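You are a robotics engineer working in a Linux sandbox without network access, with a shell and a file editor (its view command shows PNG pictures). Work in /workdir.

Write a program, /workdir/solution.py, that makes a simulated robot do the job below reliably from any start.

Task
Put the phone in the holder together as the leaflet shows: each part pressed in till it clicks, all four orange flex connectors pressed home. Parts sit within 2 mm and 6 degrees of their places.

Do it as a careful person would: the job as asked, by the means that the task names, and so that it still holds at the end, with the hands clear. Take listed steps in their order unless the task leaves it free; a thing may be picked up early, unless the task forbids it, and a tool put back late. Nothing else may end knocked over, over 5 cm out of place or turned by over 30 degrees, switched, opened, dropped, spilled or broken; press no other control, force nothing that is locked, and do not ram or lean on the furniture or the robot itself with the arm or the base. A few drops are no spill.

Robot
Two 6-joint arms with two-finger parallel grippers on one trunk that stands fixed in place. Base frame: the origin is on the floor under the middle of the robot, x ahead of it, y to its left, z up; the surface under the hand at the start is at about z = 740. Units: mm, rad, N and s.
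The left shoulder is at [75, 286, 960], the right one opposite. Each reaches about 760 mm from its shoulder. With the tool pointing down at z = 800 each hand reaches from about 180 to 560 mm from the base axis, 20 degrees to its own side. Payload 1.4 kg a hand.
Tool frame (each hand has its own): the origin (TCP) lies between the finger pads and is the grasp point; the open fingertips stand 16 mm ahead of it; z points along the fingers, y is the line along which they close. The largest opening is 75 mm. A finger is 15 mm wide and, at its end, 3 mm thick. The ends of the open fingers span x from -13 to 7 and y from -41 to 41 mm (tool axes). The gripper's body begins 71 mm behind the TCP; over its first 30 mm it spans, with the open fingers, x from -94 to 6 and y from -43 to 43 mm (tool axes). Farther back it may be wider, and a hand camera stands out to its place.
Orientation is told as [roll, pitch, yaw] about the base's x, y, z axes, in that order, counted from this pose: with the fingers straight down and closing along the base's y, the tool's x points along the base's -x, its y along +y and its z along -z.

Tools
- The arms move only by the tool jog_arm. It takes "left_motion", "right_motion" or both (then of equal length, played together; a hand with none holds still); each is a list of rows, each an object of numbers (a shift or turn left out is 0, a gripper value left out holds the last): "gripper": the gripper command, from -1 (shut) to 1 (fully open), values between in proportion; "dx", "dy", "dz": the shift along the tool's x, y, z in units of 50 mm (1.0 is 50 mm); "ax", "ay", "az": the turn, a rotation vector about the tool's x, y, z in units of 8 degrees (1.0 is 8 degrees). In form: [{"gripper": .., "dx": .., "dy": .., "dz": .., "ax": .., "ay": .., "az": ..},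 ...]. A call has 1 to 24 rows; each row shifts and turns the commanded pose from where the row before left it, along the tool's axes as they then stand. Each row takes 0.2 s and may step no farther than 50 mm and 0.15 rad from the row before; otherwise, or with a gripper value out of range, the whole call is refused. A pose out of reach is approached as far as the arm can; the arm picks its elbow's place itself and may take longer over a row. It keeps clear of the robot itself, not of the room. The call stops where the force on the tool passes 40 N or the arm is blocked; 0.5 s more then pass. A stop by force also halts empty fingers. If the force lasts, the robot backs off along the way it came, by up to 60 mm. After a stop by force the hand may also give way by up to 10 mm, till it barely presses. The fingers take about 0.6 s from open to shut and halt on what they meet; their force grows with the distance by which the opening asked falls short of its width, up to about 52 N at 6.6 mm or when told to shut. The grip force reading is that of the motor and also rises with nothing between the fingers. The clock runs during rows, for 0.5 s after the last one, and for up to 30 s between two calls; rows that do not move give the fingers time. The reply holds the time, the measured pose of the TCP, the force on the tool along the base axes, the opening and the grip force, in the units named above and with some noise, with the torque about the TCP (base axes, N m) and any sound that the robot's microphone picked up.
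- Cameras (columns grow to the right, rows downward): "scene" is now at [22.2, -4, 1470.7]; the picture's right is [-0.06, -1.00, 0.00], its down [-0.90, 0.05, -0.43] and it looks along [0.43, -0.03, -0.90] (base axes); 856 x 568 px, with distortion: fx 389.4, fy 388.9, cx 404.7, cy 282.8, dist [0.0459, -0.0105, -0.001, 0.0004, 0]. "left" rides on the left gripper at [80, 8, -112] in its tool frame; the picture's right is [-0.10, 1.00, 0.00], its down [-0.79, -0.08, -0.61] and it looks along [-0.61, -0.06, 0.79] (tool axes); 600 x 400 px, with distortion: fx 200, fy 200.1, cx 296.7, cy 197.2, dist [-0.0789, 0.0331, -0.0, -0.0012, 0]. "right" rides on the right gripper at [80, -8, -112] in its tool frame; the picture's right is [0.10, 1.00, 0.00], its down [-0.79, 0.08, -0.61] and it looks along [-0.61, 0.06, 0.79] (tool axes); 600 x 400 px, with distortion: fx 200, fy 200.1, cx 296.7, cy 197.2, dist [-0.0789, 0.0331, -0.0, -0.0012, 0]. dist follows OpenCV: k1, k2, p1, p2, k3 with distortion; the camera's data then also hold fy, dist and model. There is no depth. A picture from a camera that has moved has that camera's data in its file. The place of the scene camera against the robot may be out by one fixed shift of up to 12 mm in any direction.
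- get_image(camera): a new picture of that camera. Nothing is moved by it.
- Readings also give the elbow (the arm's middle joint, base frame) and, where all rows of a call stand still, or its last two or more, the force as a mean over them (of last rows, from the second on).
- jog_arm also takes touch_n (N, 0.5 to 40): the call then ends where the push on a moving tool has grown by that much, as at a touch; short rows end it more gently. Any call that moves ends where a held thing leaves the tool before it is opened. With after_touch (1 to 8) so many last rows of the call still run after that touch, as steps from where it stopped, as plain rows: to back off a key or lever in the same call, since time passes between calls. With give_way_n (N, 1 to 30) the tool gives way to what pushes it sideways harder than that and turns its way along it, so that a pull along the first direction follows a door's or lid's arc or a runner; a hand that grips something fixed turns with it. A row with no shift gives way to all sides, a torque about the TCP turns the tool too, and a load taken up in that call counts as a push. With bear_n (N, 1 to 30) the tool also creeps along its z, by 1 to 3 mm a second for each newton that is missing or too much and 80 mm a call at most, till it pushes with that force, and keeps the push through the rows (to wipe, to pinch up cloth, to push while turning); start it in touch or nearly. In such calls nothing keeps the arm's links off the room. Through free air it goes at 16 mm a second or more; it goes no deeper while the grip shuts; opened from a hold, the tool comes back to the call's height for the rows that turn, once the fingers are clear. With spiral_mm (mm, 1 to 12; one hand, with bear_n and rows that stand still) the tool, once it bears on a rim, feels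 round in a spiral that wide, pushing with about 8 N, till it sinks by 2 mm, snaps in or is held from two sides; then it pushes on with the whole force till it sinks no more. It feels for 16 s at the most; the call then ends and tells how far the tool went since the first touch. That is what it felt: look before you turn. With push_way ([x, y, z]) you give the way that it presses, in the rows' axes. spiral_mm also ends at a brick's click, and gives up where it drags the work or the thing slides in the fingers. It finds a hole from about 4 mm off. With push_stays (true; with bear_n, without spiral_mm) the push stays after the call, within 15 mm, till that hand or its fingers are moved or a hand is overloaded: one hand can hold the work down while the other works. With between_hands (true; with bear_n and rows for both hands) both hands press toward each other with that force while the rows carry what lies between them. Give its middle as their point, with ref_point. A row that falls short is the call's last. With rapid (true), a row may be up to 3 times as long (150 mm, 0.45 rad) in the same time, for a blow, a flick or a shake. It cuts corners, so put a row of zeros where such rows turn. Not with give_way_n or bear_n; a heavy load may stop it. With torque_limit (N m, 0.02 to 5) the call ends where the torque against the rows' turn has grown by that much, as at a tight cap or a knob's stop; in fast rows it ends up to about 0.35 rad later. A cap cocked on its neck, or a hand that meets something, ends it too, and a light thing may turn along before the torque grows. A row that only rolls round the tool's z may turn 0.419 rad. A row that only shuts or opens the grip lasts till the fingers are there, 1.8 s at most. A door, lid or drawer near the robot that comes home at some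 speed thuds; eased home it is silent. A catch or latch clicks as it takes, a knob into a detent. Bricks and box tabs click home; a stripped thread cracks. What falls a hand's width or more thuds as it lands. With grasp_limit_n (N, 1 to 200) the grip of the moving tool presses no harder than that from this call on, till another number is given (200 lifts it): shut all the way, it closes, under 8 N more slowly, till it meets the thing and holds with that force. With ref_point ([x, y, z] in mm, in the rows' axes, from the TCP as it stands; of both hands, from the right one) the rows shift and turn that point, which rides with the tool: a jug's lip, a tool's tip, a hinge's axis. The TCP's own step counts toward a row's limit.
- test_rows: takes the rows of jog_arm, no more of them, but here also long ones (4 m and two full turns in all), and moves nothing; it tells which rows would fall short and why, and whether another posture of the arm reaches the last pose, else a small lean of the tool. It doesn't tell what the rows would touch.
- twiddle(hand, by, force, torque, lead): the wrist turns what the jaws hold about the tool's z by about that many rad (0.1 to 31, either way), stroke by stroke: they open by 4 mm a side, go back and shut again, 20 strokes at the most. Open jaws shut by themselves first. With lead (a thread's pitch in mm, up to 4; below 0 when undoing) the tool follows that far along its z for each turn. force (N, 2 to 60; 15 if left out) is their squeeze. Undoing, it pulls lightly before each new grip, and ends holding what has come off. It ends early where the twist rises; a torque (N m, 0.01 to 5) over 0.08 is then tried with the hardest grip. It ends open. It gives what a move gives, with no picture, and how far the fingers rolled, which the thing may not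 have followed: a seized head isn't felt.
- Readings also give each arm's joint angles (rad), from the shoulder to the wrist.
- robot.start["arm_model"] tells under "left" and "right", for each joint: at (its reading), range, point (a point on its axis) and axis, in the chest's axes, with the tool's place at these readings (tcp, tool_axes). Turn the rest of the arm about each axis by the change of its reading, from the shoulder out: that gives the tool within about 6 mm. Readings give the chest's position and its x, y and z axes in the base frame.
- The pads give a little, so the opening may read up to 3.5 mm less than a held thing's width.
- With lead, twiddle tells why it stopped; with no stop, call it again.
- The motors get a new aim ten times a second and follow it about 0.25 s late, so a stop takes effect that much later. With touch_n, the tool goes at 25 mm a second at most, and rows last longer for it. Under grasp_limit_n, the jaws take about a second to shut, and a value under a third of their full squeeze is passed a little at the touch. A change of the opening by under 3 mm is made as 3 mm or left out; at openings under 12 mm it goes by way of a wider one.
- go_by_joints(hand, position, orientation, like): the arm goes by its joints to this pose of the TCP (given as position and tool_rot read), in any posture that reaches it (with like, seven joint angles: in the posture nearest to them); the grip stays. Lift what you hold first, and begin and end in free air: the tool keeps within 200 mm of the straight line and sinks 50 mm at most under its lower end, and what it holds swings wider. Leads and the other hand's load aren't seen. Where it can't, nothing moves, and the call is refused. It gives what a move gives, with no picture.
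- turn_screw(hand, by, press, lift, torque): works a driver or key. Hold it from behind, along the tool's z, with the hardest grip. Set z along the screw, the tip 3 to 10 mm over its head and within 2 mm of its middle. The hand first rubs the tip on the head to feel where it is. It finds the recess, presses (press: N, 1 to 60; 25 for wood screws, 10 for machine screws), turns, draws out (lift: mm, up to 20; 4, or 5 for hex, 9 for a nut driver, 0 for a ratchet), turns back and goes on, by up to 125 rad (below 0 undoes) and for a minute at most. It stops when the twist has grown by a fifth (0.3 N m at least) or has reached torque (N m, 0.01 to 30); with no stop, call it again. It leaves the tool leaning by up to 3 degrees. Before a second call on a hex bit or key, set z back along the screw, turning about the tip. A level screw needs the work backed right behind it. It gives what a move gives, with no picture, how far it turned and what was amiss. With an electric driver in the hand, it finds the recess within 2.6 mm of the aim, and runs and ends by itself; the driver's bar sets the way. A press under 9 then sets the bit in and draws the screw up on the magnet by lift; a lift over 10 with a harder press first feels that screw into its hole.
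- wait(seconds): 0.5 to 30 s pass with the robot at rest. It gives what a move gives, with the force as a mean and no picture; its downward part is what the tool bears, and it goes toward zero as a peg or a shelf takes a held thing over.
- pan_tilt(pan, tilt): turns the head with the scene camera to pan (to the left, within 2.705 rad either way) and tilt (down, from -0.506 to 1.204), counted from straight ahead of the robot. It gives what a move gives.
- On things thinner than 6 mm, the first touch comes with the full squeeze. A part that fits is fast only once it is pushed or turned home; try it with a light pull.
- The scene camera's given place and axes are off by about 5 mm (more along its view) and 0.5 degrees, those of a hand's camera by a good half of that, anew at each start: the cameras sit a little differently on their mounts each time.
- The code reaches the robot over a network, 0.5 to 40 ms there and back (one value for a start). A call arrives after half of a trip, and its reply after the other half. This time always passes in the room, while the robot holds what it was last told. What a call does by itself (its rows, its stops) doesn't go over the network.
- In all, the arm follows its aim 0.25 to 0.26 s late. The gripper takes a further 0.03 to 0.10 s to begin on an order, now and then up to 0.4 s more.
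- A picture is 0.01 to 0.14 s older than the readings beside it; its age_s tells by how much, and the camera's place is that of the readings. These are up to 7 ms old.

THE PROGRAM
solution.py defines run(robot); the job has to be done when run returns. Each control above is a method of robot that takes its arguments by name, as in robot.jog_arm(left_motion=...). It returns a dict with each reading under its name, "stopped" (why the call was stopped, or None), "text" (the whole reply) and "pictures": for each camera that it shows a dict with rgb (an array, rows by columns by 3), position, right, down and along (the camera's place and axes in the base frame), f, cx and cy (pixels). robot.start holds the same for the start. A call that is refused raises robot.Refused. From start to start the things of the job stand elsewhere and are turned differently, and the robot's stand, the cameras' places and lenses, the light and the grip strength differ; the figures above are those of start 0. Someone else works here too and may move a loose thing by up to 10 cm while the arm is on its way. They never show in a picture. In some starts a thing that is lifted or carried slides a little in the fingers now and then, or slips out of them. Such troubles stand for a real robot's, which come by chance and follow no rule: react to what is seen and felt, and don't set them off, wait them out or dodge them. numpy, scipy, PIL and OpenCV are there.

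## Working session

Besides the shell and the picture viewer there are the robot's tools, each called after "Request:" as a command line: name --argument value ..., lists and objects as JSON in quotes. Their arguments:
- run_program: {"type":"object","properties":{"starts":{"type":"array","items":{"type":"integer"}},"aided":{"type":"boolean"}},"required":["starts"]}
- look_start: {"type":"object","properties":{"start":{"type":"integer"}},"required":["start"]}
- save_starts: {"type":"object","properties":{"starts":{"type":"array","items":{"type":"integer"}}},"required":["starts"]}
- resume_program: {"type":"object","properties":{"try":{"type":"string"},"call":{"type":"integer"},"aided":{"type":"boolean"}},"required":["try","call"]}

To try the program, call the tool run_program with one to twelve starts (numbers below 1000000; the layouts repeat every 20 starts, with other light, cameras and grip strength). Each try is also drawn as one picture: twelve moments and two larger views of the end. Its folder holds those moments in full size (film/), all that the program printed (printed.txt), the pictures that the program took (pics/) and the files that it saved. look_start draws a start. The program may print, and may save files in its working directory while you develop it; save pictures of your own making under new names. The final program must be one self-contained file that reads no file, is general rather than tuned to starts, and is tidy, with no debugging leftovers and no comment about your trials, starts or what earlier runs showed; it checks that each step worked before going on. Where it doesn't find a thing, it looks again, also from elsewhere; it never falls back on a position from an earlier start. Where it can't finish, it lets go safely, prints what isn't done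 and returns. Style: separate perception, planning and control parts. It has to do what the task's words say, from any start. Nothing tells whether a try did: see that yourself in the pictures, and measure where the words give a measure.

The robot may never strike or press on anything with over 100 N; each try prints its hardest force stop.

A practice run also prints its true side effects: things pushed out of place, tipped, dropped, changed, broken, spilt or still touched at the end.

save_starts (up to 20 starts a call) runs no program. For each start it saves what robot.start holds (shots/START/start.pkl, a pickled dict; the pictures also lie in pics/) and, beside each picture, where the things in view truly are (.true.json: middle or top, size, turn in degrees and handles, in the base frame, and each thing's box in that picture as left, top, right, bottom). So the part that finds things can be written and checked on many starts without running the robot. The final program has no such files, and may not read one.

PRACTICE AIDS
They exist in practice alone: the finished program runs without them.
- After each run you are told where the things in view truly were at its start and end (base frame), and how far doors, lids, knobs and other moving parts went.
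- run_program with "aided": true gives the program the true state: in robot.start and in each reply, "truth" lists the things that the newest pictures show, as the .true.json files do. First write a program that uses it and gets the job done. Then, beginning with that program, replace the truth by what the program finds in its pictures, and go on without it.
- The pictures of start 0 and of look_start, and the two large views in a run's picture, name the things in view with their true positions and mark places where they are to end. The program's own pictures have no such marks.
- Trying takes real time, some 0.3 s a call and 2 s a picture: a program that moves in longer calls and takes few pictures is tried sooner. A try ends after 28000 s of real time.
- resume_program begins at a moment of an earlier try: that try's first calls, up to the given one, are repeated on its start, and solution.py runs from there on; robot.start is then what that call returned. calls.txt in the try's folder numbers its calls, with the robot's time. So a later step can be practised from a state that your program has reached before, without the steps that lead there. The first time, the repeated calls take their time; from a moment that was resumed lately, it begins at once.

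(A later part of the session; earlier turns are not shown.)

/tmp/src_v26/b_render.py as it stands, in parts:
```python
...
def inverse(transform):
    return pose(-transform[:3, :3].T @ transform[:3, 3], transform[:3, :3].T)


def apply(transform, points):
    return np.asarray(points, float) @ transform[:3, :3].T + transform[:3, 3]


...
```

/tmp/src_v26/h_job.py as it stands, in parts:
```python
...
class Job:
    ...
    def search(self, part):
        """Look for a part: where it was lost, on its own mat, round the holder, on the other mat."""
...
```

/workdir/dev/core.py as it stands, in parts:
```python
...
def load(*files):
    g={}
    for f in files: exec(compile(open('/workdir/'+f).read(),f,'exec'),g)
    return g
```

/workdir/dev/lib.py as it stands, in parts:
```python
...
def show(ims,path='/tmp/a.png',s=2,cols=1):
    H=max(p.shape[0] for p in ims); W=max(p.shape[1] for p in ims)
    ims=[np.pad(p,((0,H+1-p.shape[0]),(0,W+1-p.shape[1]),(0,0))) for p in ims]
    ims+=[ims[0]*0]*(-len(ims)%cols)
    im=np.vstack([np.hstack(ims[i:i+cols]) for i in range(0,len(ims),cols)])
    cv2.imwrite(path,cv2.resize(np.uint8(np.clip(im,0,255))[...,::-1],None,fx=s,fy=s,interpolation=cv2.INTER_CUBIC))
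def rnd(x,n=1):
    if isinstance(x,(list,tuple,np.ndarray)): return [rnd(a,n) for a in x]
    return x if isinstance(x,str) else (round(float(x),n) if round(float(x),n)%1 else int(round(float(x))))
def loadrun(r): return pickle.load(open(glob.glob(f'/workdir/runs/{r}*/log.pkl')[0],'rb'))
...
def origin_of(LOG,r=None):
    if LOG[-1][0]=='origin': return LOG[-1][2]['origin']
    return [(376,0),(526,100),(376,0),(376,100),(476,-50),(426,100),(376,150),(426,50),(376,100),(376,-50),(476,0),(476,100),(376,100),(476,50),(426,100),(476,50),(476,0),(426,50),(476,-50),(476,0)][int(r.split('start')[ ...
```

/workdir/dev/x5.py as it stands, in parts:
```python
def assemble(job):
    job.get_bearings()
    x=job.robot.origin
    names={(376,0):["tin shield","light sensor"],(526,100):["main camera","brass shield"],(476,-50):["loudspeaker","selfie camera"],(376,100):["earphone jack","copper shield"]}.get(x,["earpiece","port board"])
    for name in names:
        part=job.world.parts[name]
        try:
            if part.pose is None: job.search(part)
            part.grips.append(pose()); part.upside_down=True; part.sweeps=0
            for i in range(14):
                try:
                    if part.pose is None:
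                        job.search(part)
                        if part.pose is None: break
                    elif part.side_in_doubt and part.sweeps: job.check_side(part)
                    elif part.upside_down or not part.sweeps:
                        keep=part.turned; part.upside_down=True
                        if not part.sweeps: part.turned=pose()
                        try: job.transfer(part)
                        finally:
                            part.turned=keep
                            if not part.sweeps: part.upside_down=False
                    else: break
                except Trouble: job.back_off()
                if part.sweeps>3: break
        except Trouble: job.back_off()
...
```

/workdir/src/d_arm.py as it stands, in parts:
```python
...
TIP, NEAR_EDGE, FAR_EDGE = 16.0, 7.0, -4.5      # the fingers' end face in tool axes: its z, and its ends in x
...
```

```bash
cd /workdir; awk '$1>=540 && $1<=760' runs/047_start554/notes.txt | cut -c1-170; echo; awk '$1>=100 && $1<=970' runs/047_start558/notes.txt | cut -c1-170; cat dev/lib.py
```

```text
549 c282 p47 press brass sh True [-5.4 4.3 8.8] [1.2 -65 24] [0.7 1.5 -4.5] l 0.01 n 2
559 c286 p48 hover vibratio [-111.7 -287.4 9.9] [0.3 -0.6 0 0] 0.66 T[-0.3 0.4 0.6] y0 t0/0
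566 c290 p48 grip l [0.3 0 -0.8] 9.7 9.8 lean -0.3 yaw -59.7 n 4
573 c293 p49 held [0.4 0.2 -0.6 -0.6 -0.4 -0.1] T[0.1 1.4 3.8] y-3 t15/0
591 c303 p51 put vibratio [-0.6 -0.2 0] [-0.2 2 0] 0.88 T[-0.4 2.3 1.6] y-4 t1/0 2
594 c305 p52 hover vibratio [27.3 -56.2 18.1] [0.1 0 0 0] 0.72 T[-0.3 0.2 0.4] y-4 t1/0
600 c308 p52 LAY DOWN vibration motor 2.5
607 c311 p52 TROUBLE the fingers missed the vibration motor
742 c364 p69 NOT FOUND vibration motor

103 c46 p13 grip l [0 0 0.4] 5.5 6.0 lean -0.2 yaw 3.9 n 3
110 c49 p14 held [1.1 1 -0.6 0.2 0.8 0.3] T[-0.5 0.3 2.2] y-0 t1/0
131 c61 p15 put light se [0.4 -0.8 0] [0.1 0.4 2.2] 0.89 T[0 0.2 1.6] y0 t0/0 1
147 c70 p16 press light se True [5.5 -4.1 9.4] [-17.9 77 22.2] [0.4 1.2 -2.3] l 0.00 n 2
153 c73 p17 hover selfie c [-114.6 155 9.9] [0.2 0.3 0 -0.5] 0.75 T[-0.4 0 0.5] y2 t0/0
162 c78 p17 grip l [-0.3 0 -1] 5.5 6.0 lean -0.2 yaw 6.6 n 5
166 c80 p18 held [-0.7 0.3 -1.1 0.4 0.3 -0.1] T[-0.3 -0.5 1] y-0 t0/0
185 c91 p19 put selfie c [-0.2 0.9 0] [0.5 -0.2 0] 0.70 T[0 -0.8 1.5] y0 t0/0 1
213 c106 p20 press selfie c True [5 -2.7 14.9] [1.7 76.6 22.2] [1.2 3 -4] l 0.01 n 3
221 c110 p21 hover earpiece [-71.6 253.5 3] [0 -0.1 0 0.6] 0.86 T[-0.4 -0.5 0.5] y-1 t0/0
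226 c113 p21 grip l [-0.8 0 0.1] 5.5 6.0 lean -0.3 yaw 8.1 n 3
232 c116 p22 held [0.6 0.7 -0.2 0 0 -0.1] T[-0.5 0.3 0.8] y0 t0/0
247 c125 p23 SHIFTS [11 11 5 6 16 16 0 1] [0.3 13.7] None
258 c128 p23 FRAME [479.0, -34.0, 760.0] 2
258 c129 p24 SHIFTS [6 5 3 4 7 7 1 1] [2.7 16] ([479.0, -34.0, 760.0], 2, -93.0)
280 c137 p24 FRAME [477.0, -50.0, 759.0] 4
287 c140 p25 SHIFTS [5 0 0 5 4 1 1 4] [0.4 -0.3] ([477.0, -50.0, 759.0], 4, -90.0)
305 c147 p25 FRAME [476.0, -50.0, 757.0] 0
312 c150 p26 NOT THERE earpiece [-0.7 -0.4 0] T[-30.1 -23.8 1.6] y43 t90/0
446 c187 p39 search earpiece ['earpi', 'port ', 'brass', 'vibra', 'earph', 'louds', 'pouch', 'speak'] [-19.6 -267.9 3] False T[9.6 319.9 15.4] y-51 t90/0
485 c192 p41 MARKS earpiece 0.11 ['0.08', '0.15'] T[9.6 319.9 15.4] y-51 t90/0
489 c194 p42 hover earpiece [-19.2 -267.6 3] [0.4 0.3 0 0.5] 0.81 T[9.2 319.6 15.4] y-51 t90/0
506 c204 p42 grip r [0.4 0 0.1] 11.5 13.0 lean -0.6 yaw 4.0 n 10
506 c204 p42 SWING earpiece right [-53.7 -248.9 7.8] [-58.7 -213.5 7] 97.5 [0.1 -0.6 -0.8]
514 c208 p43 held [0.6 0.4 0.2 -0.6 -0.1 -0.1] T[40.5 305.1 -7.4] y35 t90/69
524 c213 p43   sw 24 [424.6 -292 788.4] [-1.6 -0.1 2.6] 11.5 ([466.0, 2.0, 760.0], 90)
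524 c213 p43   sw 4 [424.9 -290.6 778.9] [-5.1 -2.9 3] 11.5 ([466.0, 2.0, 760.0], 90)
524 c213 p43   sw 8 [424.5 -291 779.4] [-3 -1.8 2.5] 11.5 ([466.0, 2.0, 760.0], 90)
524 c213 p43   sw 6 [422 -291.6 760.9] [-1.5 -0.4 2.6] 11.5 ([466.0, 2.0, 760.0], 90)
524 c213 p43   sw 14 [417.3 -261.9 764.3] [-3.2 -6.9 3.8] 11.8 ([466.0, 2.0, 760.0], 90)
524 c213 p43   sw 1 [414.5 -262.4 765.5] [-0.9 -5.1 4.2] 23.5 ([466.0, 2.0, 760.0], 90)
524 c213 p43   sw 1 [414.3 -263.7 766.6] [-4.1 -4.5 3] 27.7 ([466.0, 2.0, 760.0], 90)
524 c213 p43   sw 5 [415 -265.5 796.8] [2 0.9 -2.9] 27.7 ([466.0, 2.0, 760.0], 90)
540 c222 p46 search earpiece ['earpi'] [-56.7 -227.4 3] False T[46.7 279.4 15.4] y36 t90/0
549 c226 p48 MARKS earpiece 0.00 ['-0.00', '0.01'] T[46.3 279.1 15.4] y35 t90/0
557 c229 p49 hover earpiece [-57.2 -228.4 3] [-0.9 -1.3 0 -0.3] 0.77 T[47.2 280.4 15.4] y35 t90/0
574 c239 p49 grip r [-0.2 0 1] 10.9 13.0 lean -0.6 yaw -81.9 n 10
574 c239 p49 SWING earpiece right [-53.7 -248.9 7.8] [-58.7 -213.5 7] 97.5 [0.1 -0.6 -0.8]
587 c244 p50 held [0.1 -0.8 0.6 -0.5 0.6 -0.3] T[42.1 305.7 -6] y35 t90/69
592 c246 p50 >> stopped in row 9 (right hand): the held thing left the tool; the commanded pose is now the measured one
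592 c246 p50   sw 24 [417.4 -281.4 796.1] [-5.7 -2.9 2] 10.9 ([466.0, 2.0, 760.0], 90)
592 c246 p50   sw 24 [421.6 -293.7 784.3] [-0.9 -0.4 3.1] 10.9 ([466.0, 2.0, 760.0], 90)
592 c246 p50   sw 2 [420.5 -292.7 780.8] [-4.6 -2.2 3] 10.9 ([466.0, 2.0, 760.0], 90)
592 c246 p50   sw 8 [423.3 -291.2 779.3] [-2.3 -2.2 3] 10.9 ([466.0, 2.0, 760.0], 90)
592 c246 p50   sw 6 [423.2 -291.3 760.3] [-1.1 -1.7 2.3] 10.9 ([466.0, 2.0, 760.0], 90)
592 c246 p50   sw 14 [418.8 -266.5 761.9] [-0.8 -0.4 0.6] 0.0 ([466.0, 2.0, 760.0], 90)
592 c246 p50 TROUBLE the right arm stopped: stopped in row 9 (right hand): the held thing left the tool; the commanded pose is now the measured one
610 c256 p53 search earpiece ['earpi'] [-53.7 -245 9.3] True T[43.5 298.1 9.6] y30 t90/46
620 c260 p55 MARKS earpiece 0.01 ['0.04', '-0.03'] T[44.2 298.2 9.5] y28 t90/46
628 c263 p56 hover earpiece [-53.3 -244.5 9.8] [1.2 0.6 0.4 0.1] 0.81 T[43.1 297.6 9.1] y26 t90/45
637 c267 p56 TROUBLE the fingers missed the earpiece
655 c277 p59 search earpiece ['earpi'] [-47.5 -245.3 3] True T[37.5 297.3 15.4] y32 t90/0
663 c281 p61 MARKS earpiece -0.06 ['-0.09', '-0.02'] T[36.5 297.6 15.4] y33 t90/0
669 c283 p62 hover earpiece [-47.3 -245.5 3] [-0.8 0 0 -0.1] 0.60 T[37.3 297.5 15.4] y33 t90/0
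675 c286 p62 LAY DOWN earpiece 2.7
684 c289 p62 TROUBLE the fingers missed the earpiece
702 c300 p65 search earpiece ['earpi'] [-88.3 -48.4 0] True T[78.3 100.4 18.4] y-80 t90/0
712 c305 p67 MARKS earpiece -0.16 ['-0.14', '-0.18'] T[78.3 101.3 18.4] y-80 t90/0
717 c307 p68 hover earpiece [-87.7 -47.7 0] [0.5 1.6 0 0.9] 0.64 T[77.7 99.7 18.4] y-81 t90/0
732 c317 p68 grip r [0.8 0 -0.4] 11.5 13.0 lean -0.6 yaw 34.3 n 10
732 c317 p68 SWING earpiece right [-53.7 -248.9 7.8] [-58.7 -213.5 7] 97.5 [0.1 -0.6 -0.8]
741 c321 p69 held [-0.1 -0.5 -0.1 -0.1 0 -0.4] T[42 307.1 -7.1] y35 t90/69
752 c327 p69   sw 24 [421.9 -281.2 793.3] [-4.8 -2.1 2] 11.5 ([466.0, 2.0, 760.0], 90)
752 c327 p69   sw 8 [423.9 -290.9 775.3] [-0.2 0.5 1.2] 11.5 ([466.0, 2.0, 760.0], 90)
752 c327 p69   sw 8 [423.1 -292.8 778.2] [0.5 -0.3 1.7] 11.5 ([466.0, 2.0, 760.0], 90)
752 c327 p69   sw 6 [421.1 -291.2 761.6] [-2.8 -2.4 2.6] 11.5 ([466.0, 2.0, 760.0], 90)
752 c327 p69   sw 8 [422.5 -292.2 760.4] [-0.3 -0.6 3.1] 11.5 ([466.0, 2.0, 760.0], 90)
752 c327 p69   sw 14 [416.8 -262.5 763.7] [-3.4 -6.1 2.6] 11.5 ([466.0, 2.0, 760.0], 90)
752 c327 p69   sw 1 [414.8 -263.1 764.5] [-3.9 -6.9 1.9] 23.5 ([466.0, 2.0, 760.0], 90)
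752 c327 p69   sw 1 [414.4 -264 765.4] [-3.7 -4.5 2.9] 27.5 ([466.0, 2.0, 760.0], 90)
752 c327 p69   sw 5 [414.9 -266.2 795.3] [0.6 -0.3 -3.2] 27.5 ([466.0, 2.0, 760.0], 90)
769 c336 p72 search earpiece ['earpi'] [-57.7 -223.8 3] False T[47.7 275.8 15.4] y36 t90/0
778 c340 p74 MARKS earpiece 0.10 ['0.09', '0.11'] T[47.3 275.5 15.4] y36 t90/0
786 c344 p75 hover earpiece [-58.2 -222.8 3] [-0.9 0.7 0 0.6] 0.70 T[48.2 274.8 15.4] y35 t90/0
801 c353 p75 grip r [0.2 0 -0] 10.9 13.0 lean -0.6 yaw 96.9 n 9
801 c353 p75 SWING earpiece right [-53.7 -248.9 7.8] [-58.7 -213.5 7] 97.5 [0.1 -0.6 -0.8]
810 c357 p76 held [0 -0.3 1 0 -0.1 -0.1] T[40.7 306 -7.5] y35 t90/69
816 c360 p76 >> stopped in row 8 (right hand): the held thing left the tool; the commanded pose is now the measured one
816 c360 p76   sw 24 [421.1 -292.7 786.9] [-1.5 0.5 2.9] 11.5 ([466.0, 2.0, 760.0], 90)
816 c360 p76   sw 4 [421 -292.6 778.9] [-0.1 -0.8 3.1] 11.5 ([466.0, 2.0, 760.0], 90)
816 c360 p76   sw 8 [424.3 -292.3 779.5] [-1.5 -0.5 2.1] 11.5 ([466.0, 2.0, 760.0], 90)
816 c360 p76   sw 6 [421.4 -292 760.4] [0.6 -0.4 2.1] 11.5 ([466.0, 2.0, 760.0], 90)
816 c360 p76   sw 8 [422.9 -292 760.4] [-1.9 -2.1 3] 11.5 ([466.0, 2.0, 760.0], 90)
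816 c360 p76   sw 14 [418.7 -268.6 760.3] [-0.7 -0.6 0.1] 0.0 ([466.0, 2.0, 760.0], 90)
816 c360 p76 TROUBLE the right arm stopped: stopped in row 8 (right hand): the held thing left the tool; the commanded pose is now the measured one
836 c371 p79 search earpiece ['earpi'] [-51.5 -248.8 3] True T[41.5 300.8 15.4] y36 t90/0
845 c375 p81 MARKS earpiece -0.12 ['-0.18', '-0.07'] T[40.6 300.2 15.4] y38 t90/0
853 c378 p82 GONE earpiece T[40.6 300.2 15.4] y38 t90/0
853 c378 p82 TROUBLE the earpiece is no longer where it was
968 c408 p92 search earpiece ['earpi', 'earph'] [-52 -249.1 3] True T[42 301.1 15.4] y29 t90/0
import sys,pickle,time,glob,json,os
sys.path.insert(0,'/workdir/dev')
SRC=['a_head','a_model','a_place','b_render','c_align','d_arm']
for _f in SRC+sorted(os.path.basename(p)[:-3] for p in glob.glob('/workdir/src/[e-z]_*.py')):
    exec(compile(open(f'/workdir/src/{_f}.py').read(),f'/workdir/src/{_f}.py','exec'))
np.set_printoptions(linewidth=200,suppress=True)
def show(ims,path='/tmp/a.png',s=2,cols=1):
    H=max(p.shape[0] for p in ims); W=max(p.shape[1] for p in ims)
    ims=[np.pad(p,((0,H+1-p.shape[0]),(0,W+1-p.shape[1]),(0,0))) for p in ims]
    ims+=[ims[0]*0]*(-len(ims)%cols)
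    im=np.vstack([np.hstack(ims[i:i+cols]) for i in range(0,len(ims),cols)])
    cv2.imwrite(path,cv2.resize(np.uint8(np.clip(im,0,255))[...,::-1],None,fx=s,fy=s,interpolation=cv2.INTER_CUBIC))
def rnd(x,n=1):
    if isinstance(x,(list,tuple,np.ndarray)): return [rnd(a,n) for a in x]
    return x if isinstance(x,str) else (round(float(x),n) if round(float(x),n)%1 else int(round(float(x))))
def loadrun(r): return pickle.load(open(glob.glob(f'/workdir/runs/{r}*/log.pkl')[0],'rb'))
def view_of(P):
    v=View(*straighten(P['pic'],USABLE_ROWS,P['blur']),P['camera'],finger_faces(P['opening'],P['mount'])); v.opening=P['opening']; return v
def world_of(P):
    W=World()
    for n,a in P.get('flaps',{}).items(): W.connectors[n].angle=a
    for n,p in P['parts'].items(): W.parts[n].pose=p
    return W
def ortho(views,P,half,px,power=8):
    xs=np.arange(half[0],-half[0],-px); ys=np.arange(half[1],-half[1],-px); X,Y=np.meshgrid(xs,ys,indexing='ij')
    pts=apply(P,np.dstack([X,Y,0*X])); acc=0;Wt=1e-30
    for v in views:
        d=v.camera[:3,3]-P[:3,3]; dist=np.linalg.norm(d)
        if (inverse(v.camera)@P)[2,3]<20: continue
        uv=np.float32(v.pixels(pts)); ok=cv2.remap(v.clear_of_fingers(1),uv[...,0],uv[...,1],cv2.INTER_LINEAR)>0.99
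        w=ok*(100/dist*(d[2]/dist)**1.5)**power; acc=acc+w[...,None]*cv2.remap(v.image,uv[...,0],uv[...,1],cv2.INTER_CUBIC); Wt=Wt+w
    return acc/Wt[...,None]
def tick(im,half,px,step=5,gamma=1):
    im=np.uint8(255*(np.clip(im,0,255)/255)**gamma).copy(); h,w=im.shape[:2]
    for k in range(-int(half[0]),int(half[0])+1):
        v=int(round((half[0]-k)/px)); cv2.line(im,(0,v),(10 if k%step==0 else 4,v),(255,0,0) if k==0 else (255,255,0) if k%10==0 else (0,0,0))
    for k in range(-int(half[1]),int(half[1])+1):
        u=int(round((half[1]-k)/px)); cv2.line(im,(u,0),(u,10 if k%step==0 else 4),(255,0,0) if k==0 else (255,255,0) if k%10==0 else (0,0,0))
    return im
def tpose(t,O):
    return flat_pose(t['centre'][0]-O[0],t['centre'][1]-O[1],t['foot_top_z'][0]-740+('cover' in t['name']),math.radians(t['yaw']+90))
def origin_of(LOG,r=None):
    if LOG[-1][0]=='origin': return LOG[-1][2]['origin']
    return [(376,0),(526,100),(376,0),(376,100),(476,-50),(426,100),(376,150),(426,50),(376,100),(376,-50),(476,0),(476,100),(376,100),(476,50),(426,100),(476,50),(476,0),(426,50),(476,-50),(476,0)][int(r.split('start')[1])%20]
```

```bash
cd /workdir/dev; cat > t8.py <<'EOF'
from lib import *
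def dump(run,a,b,name):
    LOG,PICS=loadrun(run); O=origin_of(LOG)
    for i in range(a,b):
        c,k,o=LOG[i]
        t={t['name']:t for t in o.get('truth') or []}
        s='left' if 'left_motion' in k else 'right'
        tt=[(rnd(np.array(t[n]['centre'])-(*O,740)),t[n]['tilt'],t[n].get('yaw')) for n in (name,'phone frame') if n in t]
        if c=='jog_arm': print(i+1,s[0],len(k[s+'_motion']),[rnd((r['gripper']+1)*37.5) for r in k[s+'_motion'] if 'gripper' in r],rnd(np.array(o[s+'_position'])-(*O,740)),rnd(o[s+'_force']),o[s+'_gripper_width'],o.get('heard') or '',tt)
        else: print(i+1,c,tt)
if __name__=='__main__': dump(sys.argv[1],int(sys.argv[2]),int(sys.argv[3]),sys.argv[4])
EOF
python t8.py 047_start558 108 128 earpiece; echo; python t8.py 047_start554 286 314 "vibration motor"
```

```text
109 l 8 [26] [-73.7, 246.4, 39] [0.7, 1, 2.8] 26.0  [([-72, 253, 5], 0, -83.0)]
110 get_image [([-72, 253, 5], 0, -83.0)]
111 l 6 [15] [-73.4, 245.1, 27.7] [0.3, -0.5, 1.5] 15.1  [([-72, 253, 5], 0, -83.0)]
112 l 2 [] [-74.5, 245.3, 24.3] [-0.1, 0.3, 6.4] 15.1  [([-72, 253, 5], 0, -83.0)]
113 l 1 [0] [-73.5, 244.4, 24.3] [2.6, -0.6, 9.5] 5.5  [([-71, 251, 6], 1, -82.0)]
114 l 18 [] [18, 63.6, 52.1] [-0.4, -0.2, 2.3] 5.5  [([21, 75, 30], 1, -90.0)]
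115 l 8 [] [15.7, 62.9, 49.4] [-1.6, 2.2, 2.6] 5.5  [([20, 77, 28], 0, -90.0)]
116 get_image [([20, 77, 28], 0, -90.0)]
117 l 6 [] [15.5, 63, 43.4] [-2.4, 2, 2.7] 5.5  [([20, 76, 22], 1, -90.0)]
118 l 8 [] [16.1, 62, 43.4] [-8.4, 6.8, 2.3] 5.5  [([21, 76, 22], 0, -90.0)]
119 l 8 [] [13.5, 62.5, 43.7] [0.7, 0.1, 2.1] 5.5  [([18, 76, 22], 0, -90.0)]
120 l 8 [] [17.6, 60.7, 44.2] [-7.6, 6, 1.9] 5.5  [([22, 74, 22], 1, -90.0)]
121 l 8 [] [14.8, 61.7, 44] [2.5, -2.2, 2.6] 5.5  [([19, 75, 22], 0, -90.0)]
122 l 1 [13] [16, 59.2, 44.1] [6.5, -5.4, 3.9] 13.4  [([20, 75, 22], 5, -90.0)]
123 l 8 [] [15, 62.5, 56.9] [-3.1, 2.9, 0.1] 13.4  [([19, 79, 35], 1, -89.0)]
124 l 1 [30] [16.6, 61.3, 58.1] [-8.6, 6.4, 0.9] 30.4  [([21, 87, 36], 1, -89.0)]
125 get_image [([21, 87, 36], 1, -89.0)]
126 l 13 [] [-245, 403.5, 204.5] [3.3, -0.3, 1.3] 30.4  [([-5, 69, 24], 92, -121.0)]
127 r 23 [75] [4.6, -36.2, 60.1] [-0.3, -0.8, 1.9] 75.0  [([-5, 69, 24], 92, -121.0)]
128 r 8 [75] [3.8, -34.9, 59.8] [2.7, 0.9, 0.6] 75.0  [([-5, 69, 24], 92, -121.0)]

287 l 6 [18.8] [-128.5, -313.6, 47] [-2.1, 6.3, 2.4] 20.2  [([-112, -287, 12], 0, -90.0)]
288 l 8 [18.8] [-127.9, -313.2, 43] [0.4, 1.4, 2] 20.2  [([-112, -287, 12], 0, -90.0)]
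289 l 1 [] [-128.3, -312.7, 40.9] [-3.7, 11, 0.5] 20.2  [([-112, -287, 12], 0, -90.0)]
290 l 1 [0] [-128, -314.6, 40.5] [4.5, -9, 3.9] 9.7  [([-112, -287, 14], 15, -93.0)]
291 l 20 [] [17.4, -72.2, 52.9] [-5.2, 4.3, 2] 9.4  [([22, -55, 32], 15, -93.0)]
292 l 8 [] [22.6, -73.7, 53.3] [1.9, -1.8, 1.6] 9.4  [([26, -56, 32], 15, -93.0)]
293 get_image [([27, -56, 32], 15, -93.0)]
294 l 6 [] [24, -75, 47.6] [0.2, 0.9, 3.2] 9.4  [([28, -57, 27], 15, -93.0)]
295 l 8 [] [23.1, -73.2, 47.7] [-1.6, 2.1, 2.5] 9.4  [([27, -56, 27], 15, -93.0)]
296 l 8 [] [22.9, -72.7, 48.1] [-6.3, 4.8, 1.2] 9.4  [([27, -55, 28], 14, -93.0)]
297 l 8 [] [22.8, -74.1, 48.6] [0.5, 0.8, 2.9] 9.4  [([27, -57, 28], 15, -93.0)]
298 l 1 [13.8] [23, -73.7, 48.3] [-3.5, 2.3, 2.3] 14.0  [([27, -56, 20], 1, -94.0)]
299 l 8 [] [23.3, -74, 62.1] [1, 0.4, 1.4] 14.0  [([27, -56, 20], 1, -94.0)]
300 l 1 [30] [23.2, -73.5, 61] [3.2, -1.1, 0.6] 30.2  [([27, -56, 20], 1, -94.0)]
301 get_image [([27, -56, 20], 1, -94.0)]
302 l 21 [75] [93.8, -80.4, 67.6] [-0.1, -0.3, 2.9] 74.9  [([27, -56, 20], 1, -94.0)]
303 get_image [([27, -56, 20], 1, -94.0)]
304 l 13 [26] [21.5, -73.9, 54.4] [-6.1, 4.6, 2.1] 29.9  [([27, -56, 20], 1, -94.0)]
305 get_image [([27, -56, 20], 1, -94.0)]
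306 l 6 [18.8] [23.2, -74.4, 43.2] [-1.7, 2.2, 2.4] 18.0  [([27, -56, 20], 1, -94.0)]
307 l 2 [] [23.4, -74.4, 41.3] [-0.5, 0.5, 2.5] 18.0  [([27, -56, 20], 1, -94.0)]
308 l 1 [0] [22.7, -69, 40.6] [-3, 3.5, 3.7] 2.5  [([35, -50, 27], 92, 179.0)]
309 l 18 [] [-89.5, -72.9, 33.2] [-3.3, 1.3, 2.3] 2.5  [([-76, -65, 15], 56, -149.0)]
310 l 8 [] [-86.9, -72.9, 34.5] [-1.3, 1.9, 2.9] 2.5  [([-73, -65, 17], 56, -149.0)]
311 l 1 [30] [-86.1, -72.5, 34] [-0.5, 0.9, 4.2] 29.5  [([-71, -65, 5], 90, -176.0)]
312 l 1 [33.5] [-86.4, -73.2, 34.2] [1.1, 1.2, 5.4] 33.5  [([-71, -65, 5], 90, -176.0)]
313 l 5 [] [-84.7, -71.9, 64.8] [1.1, -0.2, -4.6] 33.5  [([-71, -65, 5], 90, -176.0)]
314 l 14 [75] [-58.7, -89.7, 70.1] [0.1, 0.2, 2.7] 74.9  [([-71, -65, 5], 90, -176.0)]
```

```bash
cd /workdir/dev; cat > t9.py <<'EOF'
from lib import *
LOG,PICS=loadrun('047_start558')
ims=[]
for i in (22,23):
    P=PICS[i]; ims.append(P['pic']['rgb'][60:220,190:410])
show(ims,s=4,cols=1)
EOF
python t9.py
```

```text
(no output)
```

View /tmp/a.png

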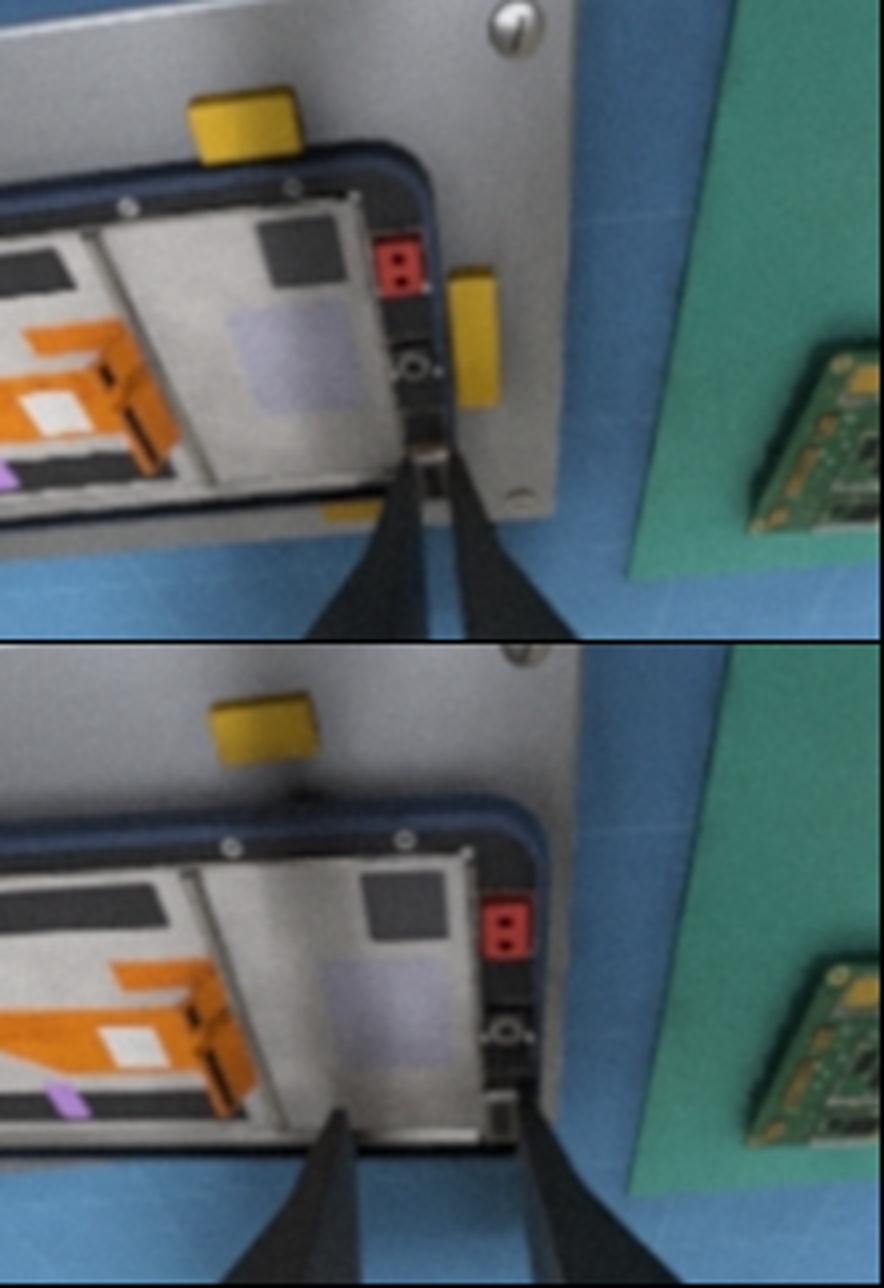

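```bash
cd /workdir; for f in runs/0[2-4]*/notes.txt; do awk -v f=$f '/ grip /{g=$0} / hover /{h=$5} / press /{p=$0} /FRAME/ && !s {print f, h, "|", g, "|", $0; s=1}' $f; done | cut -c6-200; ls runs/0[2-4]*/notes.txt | wc -l; grep -c . /dev/null; grep -l "left hanging" runs/0[2-4]*/notes.txt
```

```text
034_start341/notes.txt brass | 614 c310 p48 grip l [0.2 0 0.5] 7.7 9.0 lean -0.4 yaw -35.1 n 3 | 654 c329 p51 FRAME [526.0, 100.0, 758.0] 1
035_start358/notes.txt camera | 1134 c648 p92 grip l [-0.5 0 1.3] 51.0 52.0 lean -0.2 yaw 0.9 n 3 | 1165 c667 p95 FRAME [477.0, -50.0, 759.0] 4
036_start358/notes.txt  |  | 59 c40 p10 FRAME [474.0, -51.0, 765.0] 1
037_start346/notes.txt  |  | 63 c43 p10 FRAME [377.0, 149.0, 765.0] 2
037_start358/notes.txt  |  | 61 c41 p10 FRAME [475.0, -50.0, 763.0] 3
038_start346/notes.txt  |  | 143 c90 p19 FRAME [377.0, 147.0, 762.0] 1
038_start358/notes.txt  |  | 60 c41 p10 FRAME [475.0, -51.0, 766.0] 1
039_start361/notes.txt  |  | 86 c55 p13 FRAME [525.0, 101.0, 760.0] 5
040_start361/notes.txt  |  | 59 c40 p10 FRAME [526.0, 101.0, 761.0] 5
047_start558/notes.txt earpiece | 226 c113 p21 grip l [-0.8 0 0.1] 5.5 6.0 lean -0.3 yaw 8.1 n 3 | 258 c128 p23 FRAME [479.0, -34.0, 760.0] 2
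108
0
```

```bash
cd /workdir; python - <<'EOF'
import glob,re,collections
import numpy as np
S=collections.defaultdict(list)
for f in sorted(glob.glob('runs/0[3-4]*/notes.txt')):
    if int(f[5:8]) in (43,44,45,46): continue
    g=None
    for l in open(f):
        w=l.split()
        if w[3]=='grip':
            m=re.search(r'\] (\S+) (\S+) lean (\S+) yaw (\S+)',l); g=tuple(map(float,m.groups()))
        elif w[3]=='put' and g:
            name=l.split('put ')[1][:8]; m=re.search(r'T\[(\S+) (\S+) (\S+)\] y(\S+) t(\d+)',l)
            if m: S[name,g[1]].append((*map(float,m.groups()),g[2],g[3]))
            g=None
        elif 'NOT THERE' in l and g:
            name=l.split('THERE ')[1][:8]; S[name,g[1]].append((9,9,9,99,0,g[2],g[3])); g=None
for k in sorted(S):
    a=np.array(S[k]); d=np.hypot(a[:,0],a[:,1])
    print(k,len(a),'median %.1f'%np.median(d),'>1.6: %d'%(d>1.6).sum(),'>3: %d'%(d>3).sum(),'lost',(a[:,0]==9).sum(),'leans',collections.Counter(a[:,5]).most_common(4))
EOF
```

```text
('brass sh', 9.0) 54 median 0.5 >1.6: 0 >3: 0 lost 0 leans [(np.float64(0.0), 27), (np.float64(-0.2), 14), (np.float64(-0.4), 7), (np.float64(-0.3), 6)]
('brass sh', 15.0) 12 median 0.7 >1.6: 1 >3: 0 lost 0 leans [(np.float64(0.0), 7), (np.float64(-0.2), 3), (np.float64(-0.3), 2)]
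('camera c', 52.0) 67 median 0.7 >1.6: 5 >3: 1 lost 0 leans [(np.float64(0.0), 27), (np.float64(-0.2), 26), (np.float64(-0.3), 14)]
('copper s', 18.0) 61 median 0.7 >1.6: 2 >3: 0 lost 0 leans [(np.float64(0.0), 37), (np.float64(-0.2), 20), (np.float64(-0.3), 2), (np.float64(0.2), 1)]
('copper s', 20.0) 17 median 0.8 >1.6: 0 >3: 0 lost 0 leans [(np.float64(0.0), 12), (np.float64(-0.2), 5)]
('earphone', 6.0) 26 median 0.6 >1.6: 0 >3: 0 lost 0 leans [(np.float64(0.0), 14), (np.float64(-0.6), 7), (np.float64(-0.4), 3), (np.float64(-0.2), 1)]
('earphone', 12.0) 44 median 0.6 >1.6: 2 >3: 0 lost 0 leans [(np.float64(0.0), 19), (np.float64(-0.3), 13), (np.float64(-0.2), 10), (np.float64(-0.6), 1)]
('earpiece', 6.0) 47 median 0.2 >1.6: 3 >3: 3 lost 1 leans [(np.float64(0.0), 17), (np.float64(-0.2), 14), (np.float64(-0.3), 13), (np.float64(-0.6), 2)]
('earpiece', 13.0) 27 median 0.2 >1.6: 2 >3: 2 lost 0 leans [(np.float64(-0.4), 8), (np.float64(0.0), 8), (np.float64(-0.3), 6), (np.float64(-0.2), 3)]
('light se', 6.0) 68 median 0.2 >1.6: 1 >3: 0 lost 0 leans [(np.float64(0.0), 57), (np.float64(-0.2), 11)]
('light se', 9.0) 1 median 12.7 >1.6: 1 >3: 1 lost 1 leans [(np.float64(-0.3), 1)]
('logic bo', 58.0) 68 median 0.6 >1.6: 4 >3: 1 lost 0 leans [(np.float64(0.0), 55), (np.float64(-0.2), 8), (np.float64(-0.3), 5)]
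('loudspea', 23.0) 72 median 0.6 >1.6: 4 >3: 0 lost 0 leans [(np.float64(0.0), 42), (np.float64(-0.2), 12), (np.float64(-0.4), 9), (np.float64(-0.3), 9)]
('main cam', 12.0) 65 median 0.6 >1.6: 0 >3: 0 lost 0 leans [(np.float64(0.0), 47), (np.float64(-0.2), 17), (np.float64(0.2), 1)]
('port boa', 26.0) 71 median 0.1 >1.6: 4 >3: 1 lost 0 leans [(np.float64(0.0), 43), (np.float64(-0.2), 17), (np.float64(-0.4), 8), (np.float64(-0.3), 3)]
('port boa', 27.0) 9 median 0.7 >1.6: 0 >3: 0 lost 0 leans [(np.float64(0.0), 9)]
('pouch ba', 58.0) 74 median 0.5 >1.6: 4 >3: 1 lost 0 leans [(np.float64(0.0), 25), (np.float64(-0.3), 18), (np.float64(-0.2), 14), (np.float64(-0.6), 11)]
('selfie c', 6.0) 68 median 0.2 >1.6: 0 >3: 0 lost 0 leans [(np.float64(0.0), 43), (np.float64(-0.2), 18), (np.float64(-0.6), 4), (np.float64(-0.3), 2)]
('speaker ', 34.0) 64 median 0.0 >1.6: 3 >3: 0 lost 0 leans [(np.float64(0.0), 30), (np.float64(-0.2), 20), (np.float64(-0.6), 7), (np.float64(-0.3), 5)]
('tin shie', 10.0) 17 median 0.7 >1.6: 1 >3: 0 lost 0 leans [(np.float64(0.0), 9), (np.float64(-0.2), 5), (np.float64(-0.4), 1), (np.float64(0.2), 1)]
('tin shie', 16.0) 56 median 0.6 >1.6: 1 >3: 0 lost 0 leans [(np.float64(0.0), 23), (np.float64(-0.2), 17), (np.float64(-0.3), 16)]
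('vibratio', 9.8) 70 median 0.7 >1.6: 3 >3: 0 lost 0 leans [(np.float64(-0.2), 18), (np.float64(0.0), 17), (np.float64(-0.3), 16), (np.float64(-0.4), 8)]
('wide-ang', 8.0) 65 median 0.4 >1.6: 0 >3: 0 lost 0 leans [(np.float64(0.0), 46), (np.float64(-0.2), 19)]
```

```bash
cd /workdir; python - <<'EOF'
import glob,re,collections
import numpy as np
for f in sorted(glob.glob('runs/0[2-4]*/notes.txt')):
    if int(f[5:8]) in (43,44,45,46) or int(f[5:8])<28: continue
    L=[l.rstrip() for l in open(f)]
    for i,l in enumerate(L):
        w=l.split()
        if w[3]=='hover':
            m=re.search(r'\[(\S+) (\S+) (\S+)\]',l)
            if float(m.group(3))>15.5:
                prev=[x for x in L[:i] if ' put ' in x or 'search' in x][-1]
                nxt=[x for x in L[i+1:i+5] if ' put ' in x or 'TROUBLE' in x or 'NOT' in x or ' hover ' in x]
                t=lambda x:(re.search(r'T[\[?].*',x) or re.search('TROUBLE.*',x) or re.search('.*',x)).group(0)[:34]
                print('REGRIP',f[5:17],l.split('hover ')[1][:8],t(prev),'->',nxt and ('again' if ' hover ' in nxt[0] else t(nxt[0])))
        if w[3]=='drag':
            puts=[x for x in L[:i] if ' put ' in x or 'search' in x][-2:]
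            t=lambda x:(re.search(r'T[\[?].*',x) or re.search('.*',x)).group(0)[:30]
            latched=int(puts[-1].split()[1][1:])<int(w[1][1:])-1
            print('DRAG  ',f[5:17],w[4][:8],t(puts[-1 if latched else -2]),'->','latched' if latched else t(puts[-1]))
EOF
```

```text
REGRIP 029_start121 earphone T[0.4 0.2 1.1] y1 t0/0 1 -> TROUBLE the fingers missed the ear
DRAG   031_start121 17 T[2 0.9 1.3] y1 t2/0 1 -> T[0 -0.1 1.3] y1 t0/0 1
DRAG   031_start205 26 T[4 -0.1 1.3] y3 t5/0 1 -> T[-1 -0.1 1.3] y0 t0/0 1
REGRIP 031_start205 earphone T[-0.6 -1.8 5.1] y-6 t2/0 2 -> TROUBLE the fingers missed the ear
REGRIP 032_start212 copper s T[2.4 1.5 1.9] y0 t0/0 1 -> T[0.4 0.5 1.9] y0 t0/0 1
DRAG   032_start213 camera T[2 1.3 0.5] y0 t0/0 1 -> T[2 1.3 0.5] y0 t0/0 1
REGRIP 032_start213 camera c T[2 1.3 0.5] y0 t0/0 1 -> T[0 -0.7 0.5] y0 t0/0 1
REGRIP 032_start218 tin shie T[0.8 2.2 1.9] y-0 t0/0 1 -> T[-0.2 0.2 1.9] y-0 t0/0 1
DRAG   032_start239 logic T[3 -0.4 1.9] y0 t1/0 1 -> T[2 -0.4 1.9] y0 t1/0 1
DRAG   032_start239 logic T[-0.1 -0.5 1] y-0 t1/0 -> T[0 0.6 0.9] y0 t0/0 1
REGRIP 032_start239 main cam T[-0.4 -0.1 1.2] y3 t0/6 -> T[0.5 0.5 1.8] y-0 t0/0 1
DRAG   032_start239 speaker T[2 -2 0.5] y0 t0/0 1 -> T[0 0 0.5] y0 t0/0 1
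REGRIP 033_start300 loudspea T[-1.5 -0.4 1.3] y-1 t0/0 1 -> T[0.5 -0.4 1.3] y1 t0/0 1
REGRIP 033_start301 logic bo T[0.3 -0.5 0.6] y-0 t11/11 -> T[-1.4 -0.4 -0.4] y0 t0/0 1
DRAG   033_start301 speaker T[2 -2 0.5] y0 t0/0 1 -> T[3 -1 -0.5] y0 t1/0 1
REGRIP 033_start301 speaker  T[3 -1 -0.5] y0 t1/0 1 -> TROUBLE the fingers missed the spe
DRAG   033_start301 speaker T[-0.9 0.3 -0.5] y0 t0/0 -> T[2 -2 -0.5] y1 t0/0 1
DRAG   033_start301 speaker T[0.3 -0.1 -0.4] y-0 t0/0 -> T[1 -1 -0.5] y0 t0/0 1
DRAG   033_start302 logic T[2 -0.4 1.9] y0 t1/0 1 -> T[0 0.6 0.9] y0 t0/0 1
REGRIP 033_start305 copper s T[-0.4 0 1.9] y5 t0/0 1 -> T[-0.4 0 1.9] y0 t0/0 1
REGRIP 033_start310 vibratio T[-1.4 -0.7 1.6] y-5 t1/0 2 -> T[-0.4 0.3 1.6] y11 t0/0 1
REGRIP 033_start310 earphone T[0.4 -0.8 1.1] y6 t0/0 2 -> T[0.4 -0.8 1.1] y0 t0/0 1
DRAG   034_start321 port T[2 -1.1 2.3] y1 t2/0 1 -> T[0 0.9 1.3] y-4 t0/0 1
REGRIP 034_start324 earpiece T[0 0.2 0.2] y-0 t1/0 -> T[0.9 -0.8 1.6] y1 t0/0 2
REGRIP 034_start333 vibratio T[-2.4 -0.7 1.6] y1 t1/0 2 -> T[0.6 -0.7 1.6] y2 t0/0 2
REGRIP 034_start334 pouch ba T[-0.1 -0.7 0.3] y-0 t3/3 -> T[0 0.5 1.6] y0 t0/0 1
REGRIP 034_start337 earpiece T[0.9 0.2 2.6] y39 t6/0 2 -> T[2.9 1.2 1.6] y-2 t1/0 2
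DRAG   034_start337 earpiece T[2.9 1.2 1.6] y-2 t1/0 2 -> latched
DRAG   035_start351 camera T[2 -1.7 0.5] y1 t0/0 1 -> T[-1 0.3 0.5] y2 t0/0 1
REGRIP 035_start353 pouch ba T[3 1.5 1.6] y-1 t0/0 1 -> T[0 0.5 1.6] y1 t0/0 1
DRAG   035_start356 logic T[0 -2.4 1.9] y0 t1/0 1 -> T[0 -1.4 1.9] y0 t1/0 1
DRAG   035_start356 logic T[0.8 0.5 -0.2] y0 t1/3 -> T[0 0.6 0.9] y0 t0/0 1
DRAG   035_start358 camera T[-4 0.3 13.5] y28 t9/0 1 -> T[8 2.3 2.5] y1 t2/0 2
REGRIP 035_start358 camera c T[8 2.3 2.5] y1 t2/0 2 -> again
REGRIP 035_start358 camera c T[8 2.3 2.5] y1 t2/0 2 -> T[2 1.3 2.5] y1 t2/0 1
DRAG   035_start358 camera T[2 1.3 2.5] y1 t2/0 1 -> T[1 1.3 2.5] y1 t2/0 1
REGRIP 035_start358 camera c T[1 1.3 2.5] y1 t2/0 1 -> T[0 -0.7 3.5] y0 t4/0 1
REGRIP 035_start378 copper s T[0.6 -0.6 1.9] y-5 t0/0 1 -> TROUBLE the fingers missed the cop
REGRIP 035_start378 copper s T[0.3 -0.4 0.7] y1 t0/0 -> TROUBLE the fingers missed the cop
DRAG   041_start403 logic T[2 -0.4 1.9] y-1 t1/0 1 -> T[0 0.6 0.9] y0 t0/0 1
REGRIP 041_start404 brass sh T[-0.3 0.9 1.9] y-6 t0/0 2 -> T[0.7 -0.1 1.9] y0 t0/0 1
REGRIP 041_start405 brass sh T[0.2 0.3 1.9] y-7 t0/0 2 -> T[1.2 0.3 1.9] y1 t0/0 1
REGRIP 041_start405 loudspea T[-1.5 -0.4 1.3] y2 t0/0 1 -> T[-0.5 0.6 1.3] y0 t0/0 1
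REGRIP 041_start414 light se T[2 -0.8 1.6] y0 t0/0 2 -> []
REGRIP 041_start417 tin shie T[-0.5 0.1 1.9] y-0 t0/0 1 -> T[0.5 0.1 1.9] y-0 t0/0 1
REGRIP 041_start417 copper s T[0.1 -0.4 -0.2] y-0 t176/6 -> T[0.7 0.2 -0.1] y-0 t180/0 1
REGRIP 041_start417 copper s T[0.7 0.2 -0.1] y-0 t180/0 1 -> TROUBLE the left arm stopped: stop
REGRIP 041_start417 copper s T[0.7 0.2 -0.1] y-0 t180/0 1 -> T[0.7 -0.8 0.9] y1 t177/0 1
DRAG   041_start417 copper T[1.7 -0.8 0.9] y2 t177/0 1 -> T[-0.3 -0.8 -0.1] y-0 t180/0 1
REGRIP 041_start417 copper s T[-0.3 0.2 -0.1] y-0 t180/0 1 -> TROUBLE the fingers missed the cop
REGRIP 041_start417 copper s T[0.7 0.2 -0.1] y-0 t180/0 1 -> T[0.7 -0.8 -0.1] y-0 t180/0 1
REGRIP 041_start417 copper s T[0.7 -0.8 -0.1] y-0 t180/0 1 -> TROUBLE the fingers missed the cop
DRAG   047_start417 logic T[0.9 0.3 -0.3] y0 t1/1 -> T[0 0.6 0.9] y0 t0/0 1
DRAG   047_start502 speaker T[2 1 0.5] y0 t0/0 1 -> T[0 0 0.5] y0 t0/0 1
DRAG   047_start541 pouch T[0 2.5 1.6] y0 t1/0 1 -> T[0 -0.5 1.6] y0 t0/0 1
REGRIP 047_start542 earphone T[1.4 -1.8 1.1] y-6 t0/0 2 -> T[-0.6 0.2 1.1] y0 t0/0 1
REGRIP 047_start549 tin shie T[-0.8 -0.6 1.9] y4 t0/0 1 -> T[0.2 -0.6 1.9] y-0 t0/0 1
REGRIP 047_start554 vibratio T[-0.4 2.3 1.6] y-4 t1/0 2 -> TROUBLE the fingers missed the vib
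REGRIP 047_start558 earpiece T[-29.1 -23.8 1.6] y17 t90/0 1 -> T[-29.1 -23.8 1.6] y13 t90/0 2
```

```bash
cd /workdir/dev; cat > t10.py <<'EOF'
from lib import *
import re,collections
R=collections.defaultdict(list)
for f in sorted(glob.glob('/workdir/runs/0[3-4]*/log.pkl')):
    run=f.split('/')[-2]
    if int(run[:3]) not in (31,32,33,34,35,41,47): continue
    LOG,PICS=pickle.load(open(f,'rb')); O=origin_of(LOG,run); N=open(f.replace('log.pkl','notes.txt')).read().split('\n')
    for i,l in enumerate(N):
        if ' held ' in l and ' grip ' in N[i-1] and i>2:
            p=int(l.split()[2][1:]); name=PICS[p]['tag'][1]
            if name not in ('light sensor','selfie camera','earpiece'): continue
            g=re.search(r'\[(\S+) (\S+) (\S+)\] (\S+) (\S+) lean (\S+) yaw (\S+)',N[i-1]).groups(); h=re.search(r'T\[(\S+) (\S+) (\S+)\]',l)
            if not h or abs(float(g[6]))>30: continue
            for c in range(PICS[p]['call'],len(LOG)):
                n,k,o=LOG[c]
                if n=='jog_arm' and any('gripper' in r for r in k.get('left_motion',k.get('right_motion'))): break
            t=[t for t in LOG[c-1][2].get('truth') or [] if t['name']==name]
            if not t: continue
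            z=t[0]['centre'][2]-740; H={'light sensor':3,'selfie camera':3.3,'earpiece':3.1}[name]
            hold=PICS[p]['hold']; lean=float(g[5]); 
            low=apply(inverse(hold),[(NEAR_EDGE,0,TIP),(FAR_EDGE,0,TIP)])[:,2].min()
            fz=z-H/2+low-float(h.group(3))
            R[lean].append(fz)
            if fz<20.4: print(run,name,'z',z,'low',rnd(low),'ride',h.group(3),'finger',rnd(fz),g)
for k in sorted(R): print(k,len(R[k]),rnd(np.mean(R[k]),2),rnd(np.std(R[k]),2))
EOF
python t10.py
```

```text
032_start213 earpiece z 22.0 low 0.9 ride 2 finger 19.3 ('-0.9', '0', '0.3', '5.6', '6.0', '-0.2', '10.2')
032_start214 earpiece z 22.0 low 0.5 ride 0.7 finger 20.3 ('0.6', '0', '-0.2', '5.5', '6.0', '0.0', '3.3')
032_start218 light sensor z 22.0 low -0.1 ride 0.3 finger 20.1 ('-0.4', '0', '-0.6', '5.3', '6.0', '-0.2', '4.9')
032_start239 selfie camera z 24.0 low 0.5 ride 2.8 finger 20.1 ('0.1', '0', '0.3', '5.4', '6.0', '0.0', '10.4')
033_start304 selfie camera z 22.0 low 0.5 ride 1.1 finger 19.8 ('-0.4', '0', '0.4', '5.6', '6.0', '-0.2', '8.8')
033_start311 earpiece z 3.0 low 0.4 ride 0.5 finger 1.4 ('-0.1', '0', '-0.3', '5.6', '6.0', '0.0', '-18.7')
035_start350 earpiece z 22.0 low 0.6 ride 1 finger 20 ('-0.7', '0', '-0', '5.5', '6.0', '-0.2', '9.9')
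035_start359 light sensor z 23.0 low 0.3 ride 1.5 finger 20.3 ('-0.1', '0', '-0.3', '5.6', '6.0', '0.0', '4.8')
035_start378 selfie camera z 24.0 low -1 ride 1.6 finger 19.7 ('-0.3', '0', '-1.2', '5.5', '6.0', '-0.2', '7.2')
041_start417 light sensor z 23.0 low 0.4 ride 1.7 finger 20.2 ('0.2', '0', '-0.2', '5.5', '6.0', '0.0', '3.2')
047_start541 selfie camera z 24.0 low 0.5 ride 2.7 finger 20.1 ('0.3', '0', '0.2', '5.5', '6.0', '-0.2', '4.5')
047_start546 light sensor z 23.0 low 0.7 ride 2 finger 20.2 ('0', '0', '0.1', '5.5', '6.0', '0.0', '4.8')
047_start558 earpiece z 22.0 low 0.6 ride 0.8 finger 20.2 ('-0.8', '0', '0.1', '5.5', '6.0', '-0.3', '8.1')
-0.6 2 21.32 0.82
-0.4 1 20.86 0
-0.3 13 21.61 0.79
-0.2 42 21.35 0.91
0.0 114 21.39 2.01
```

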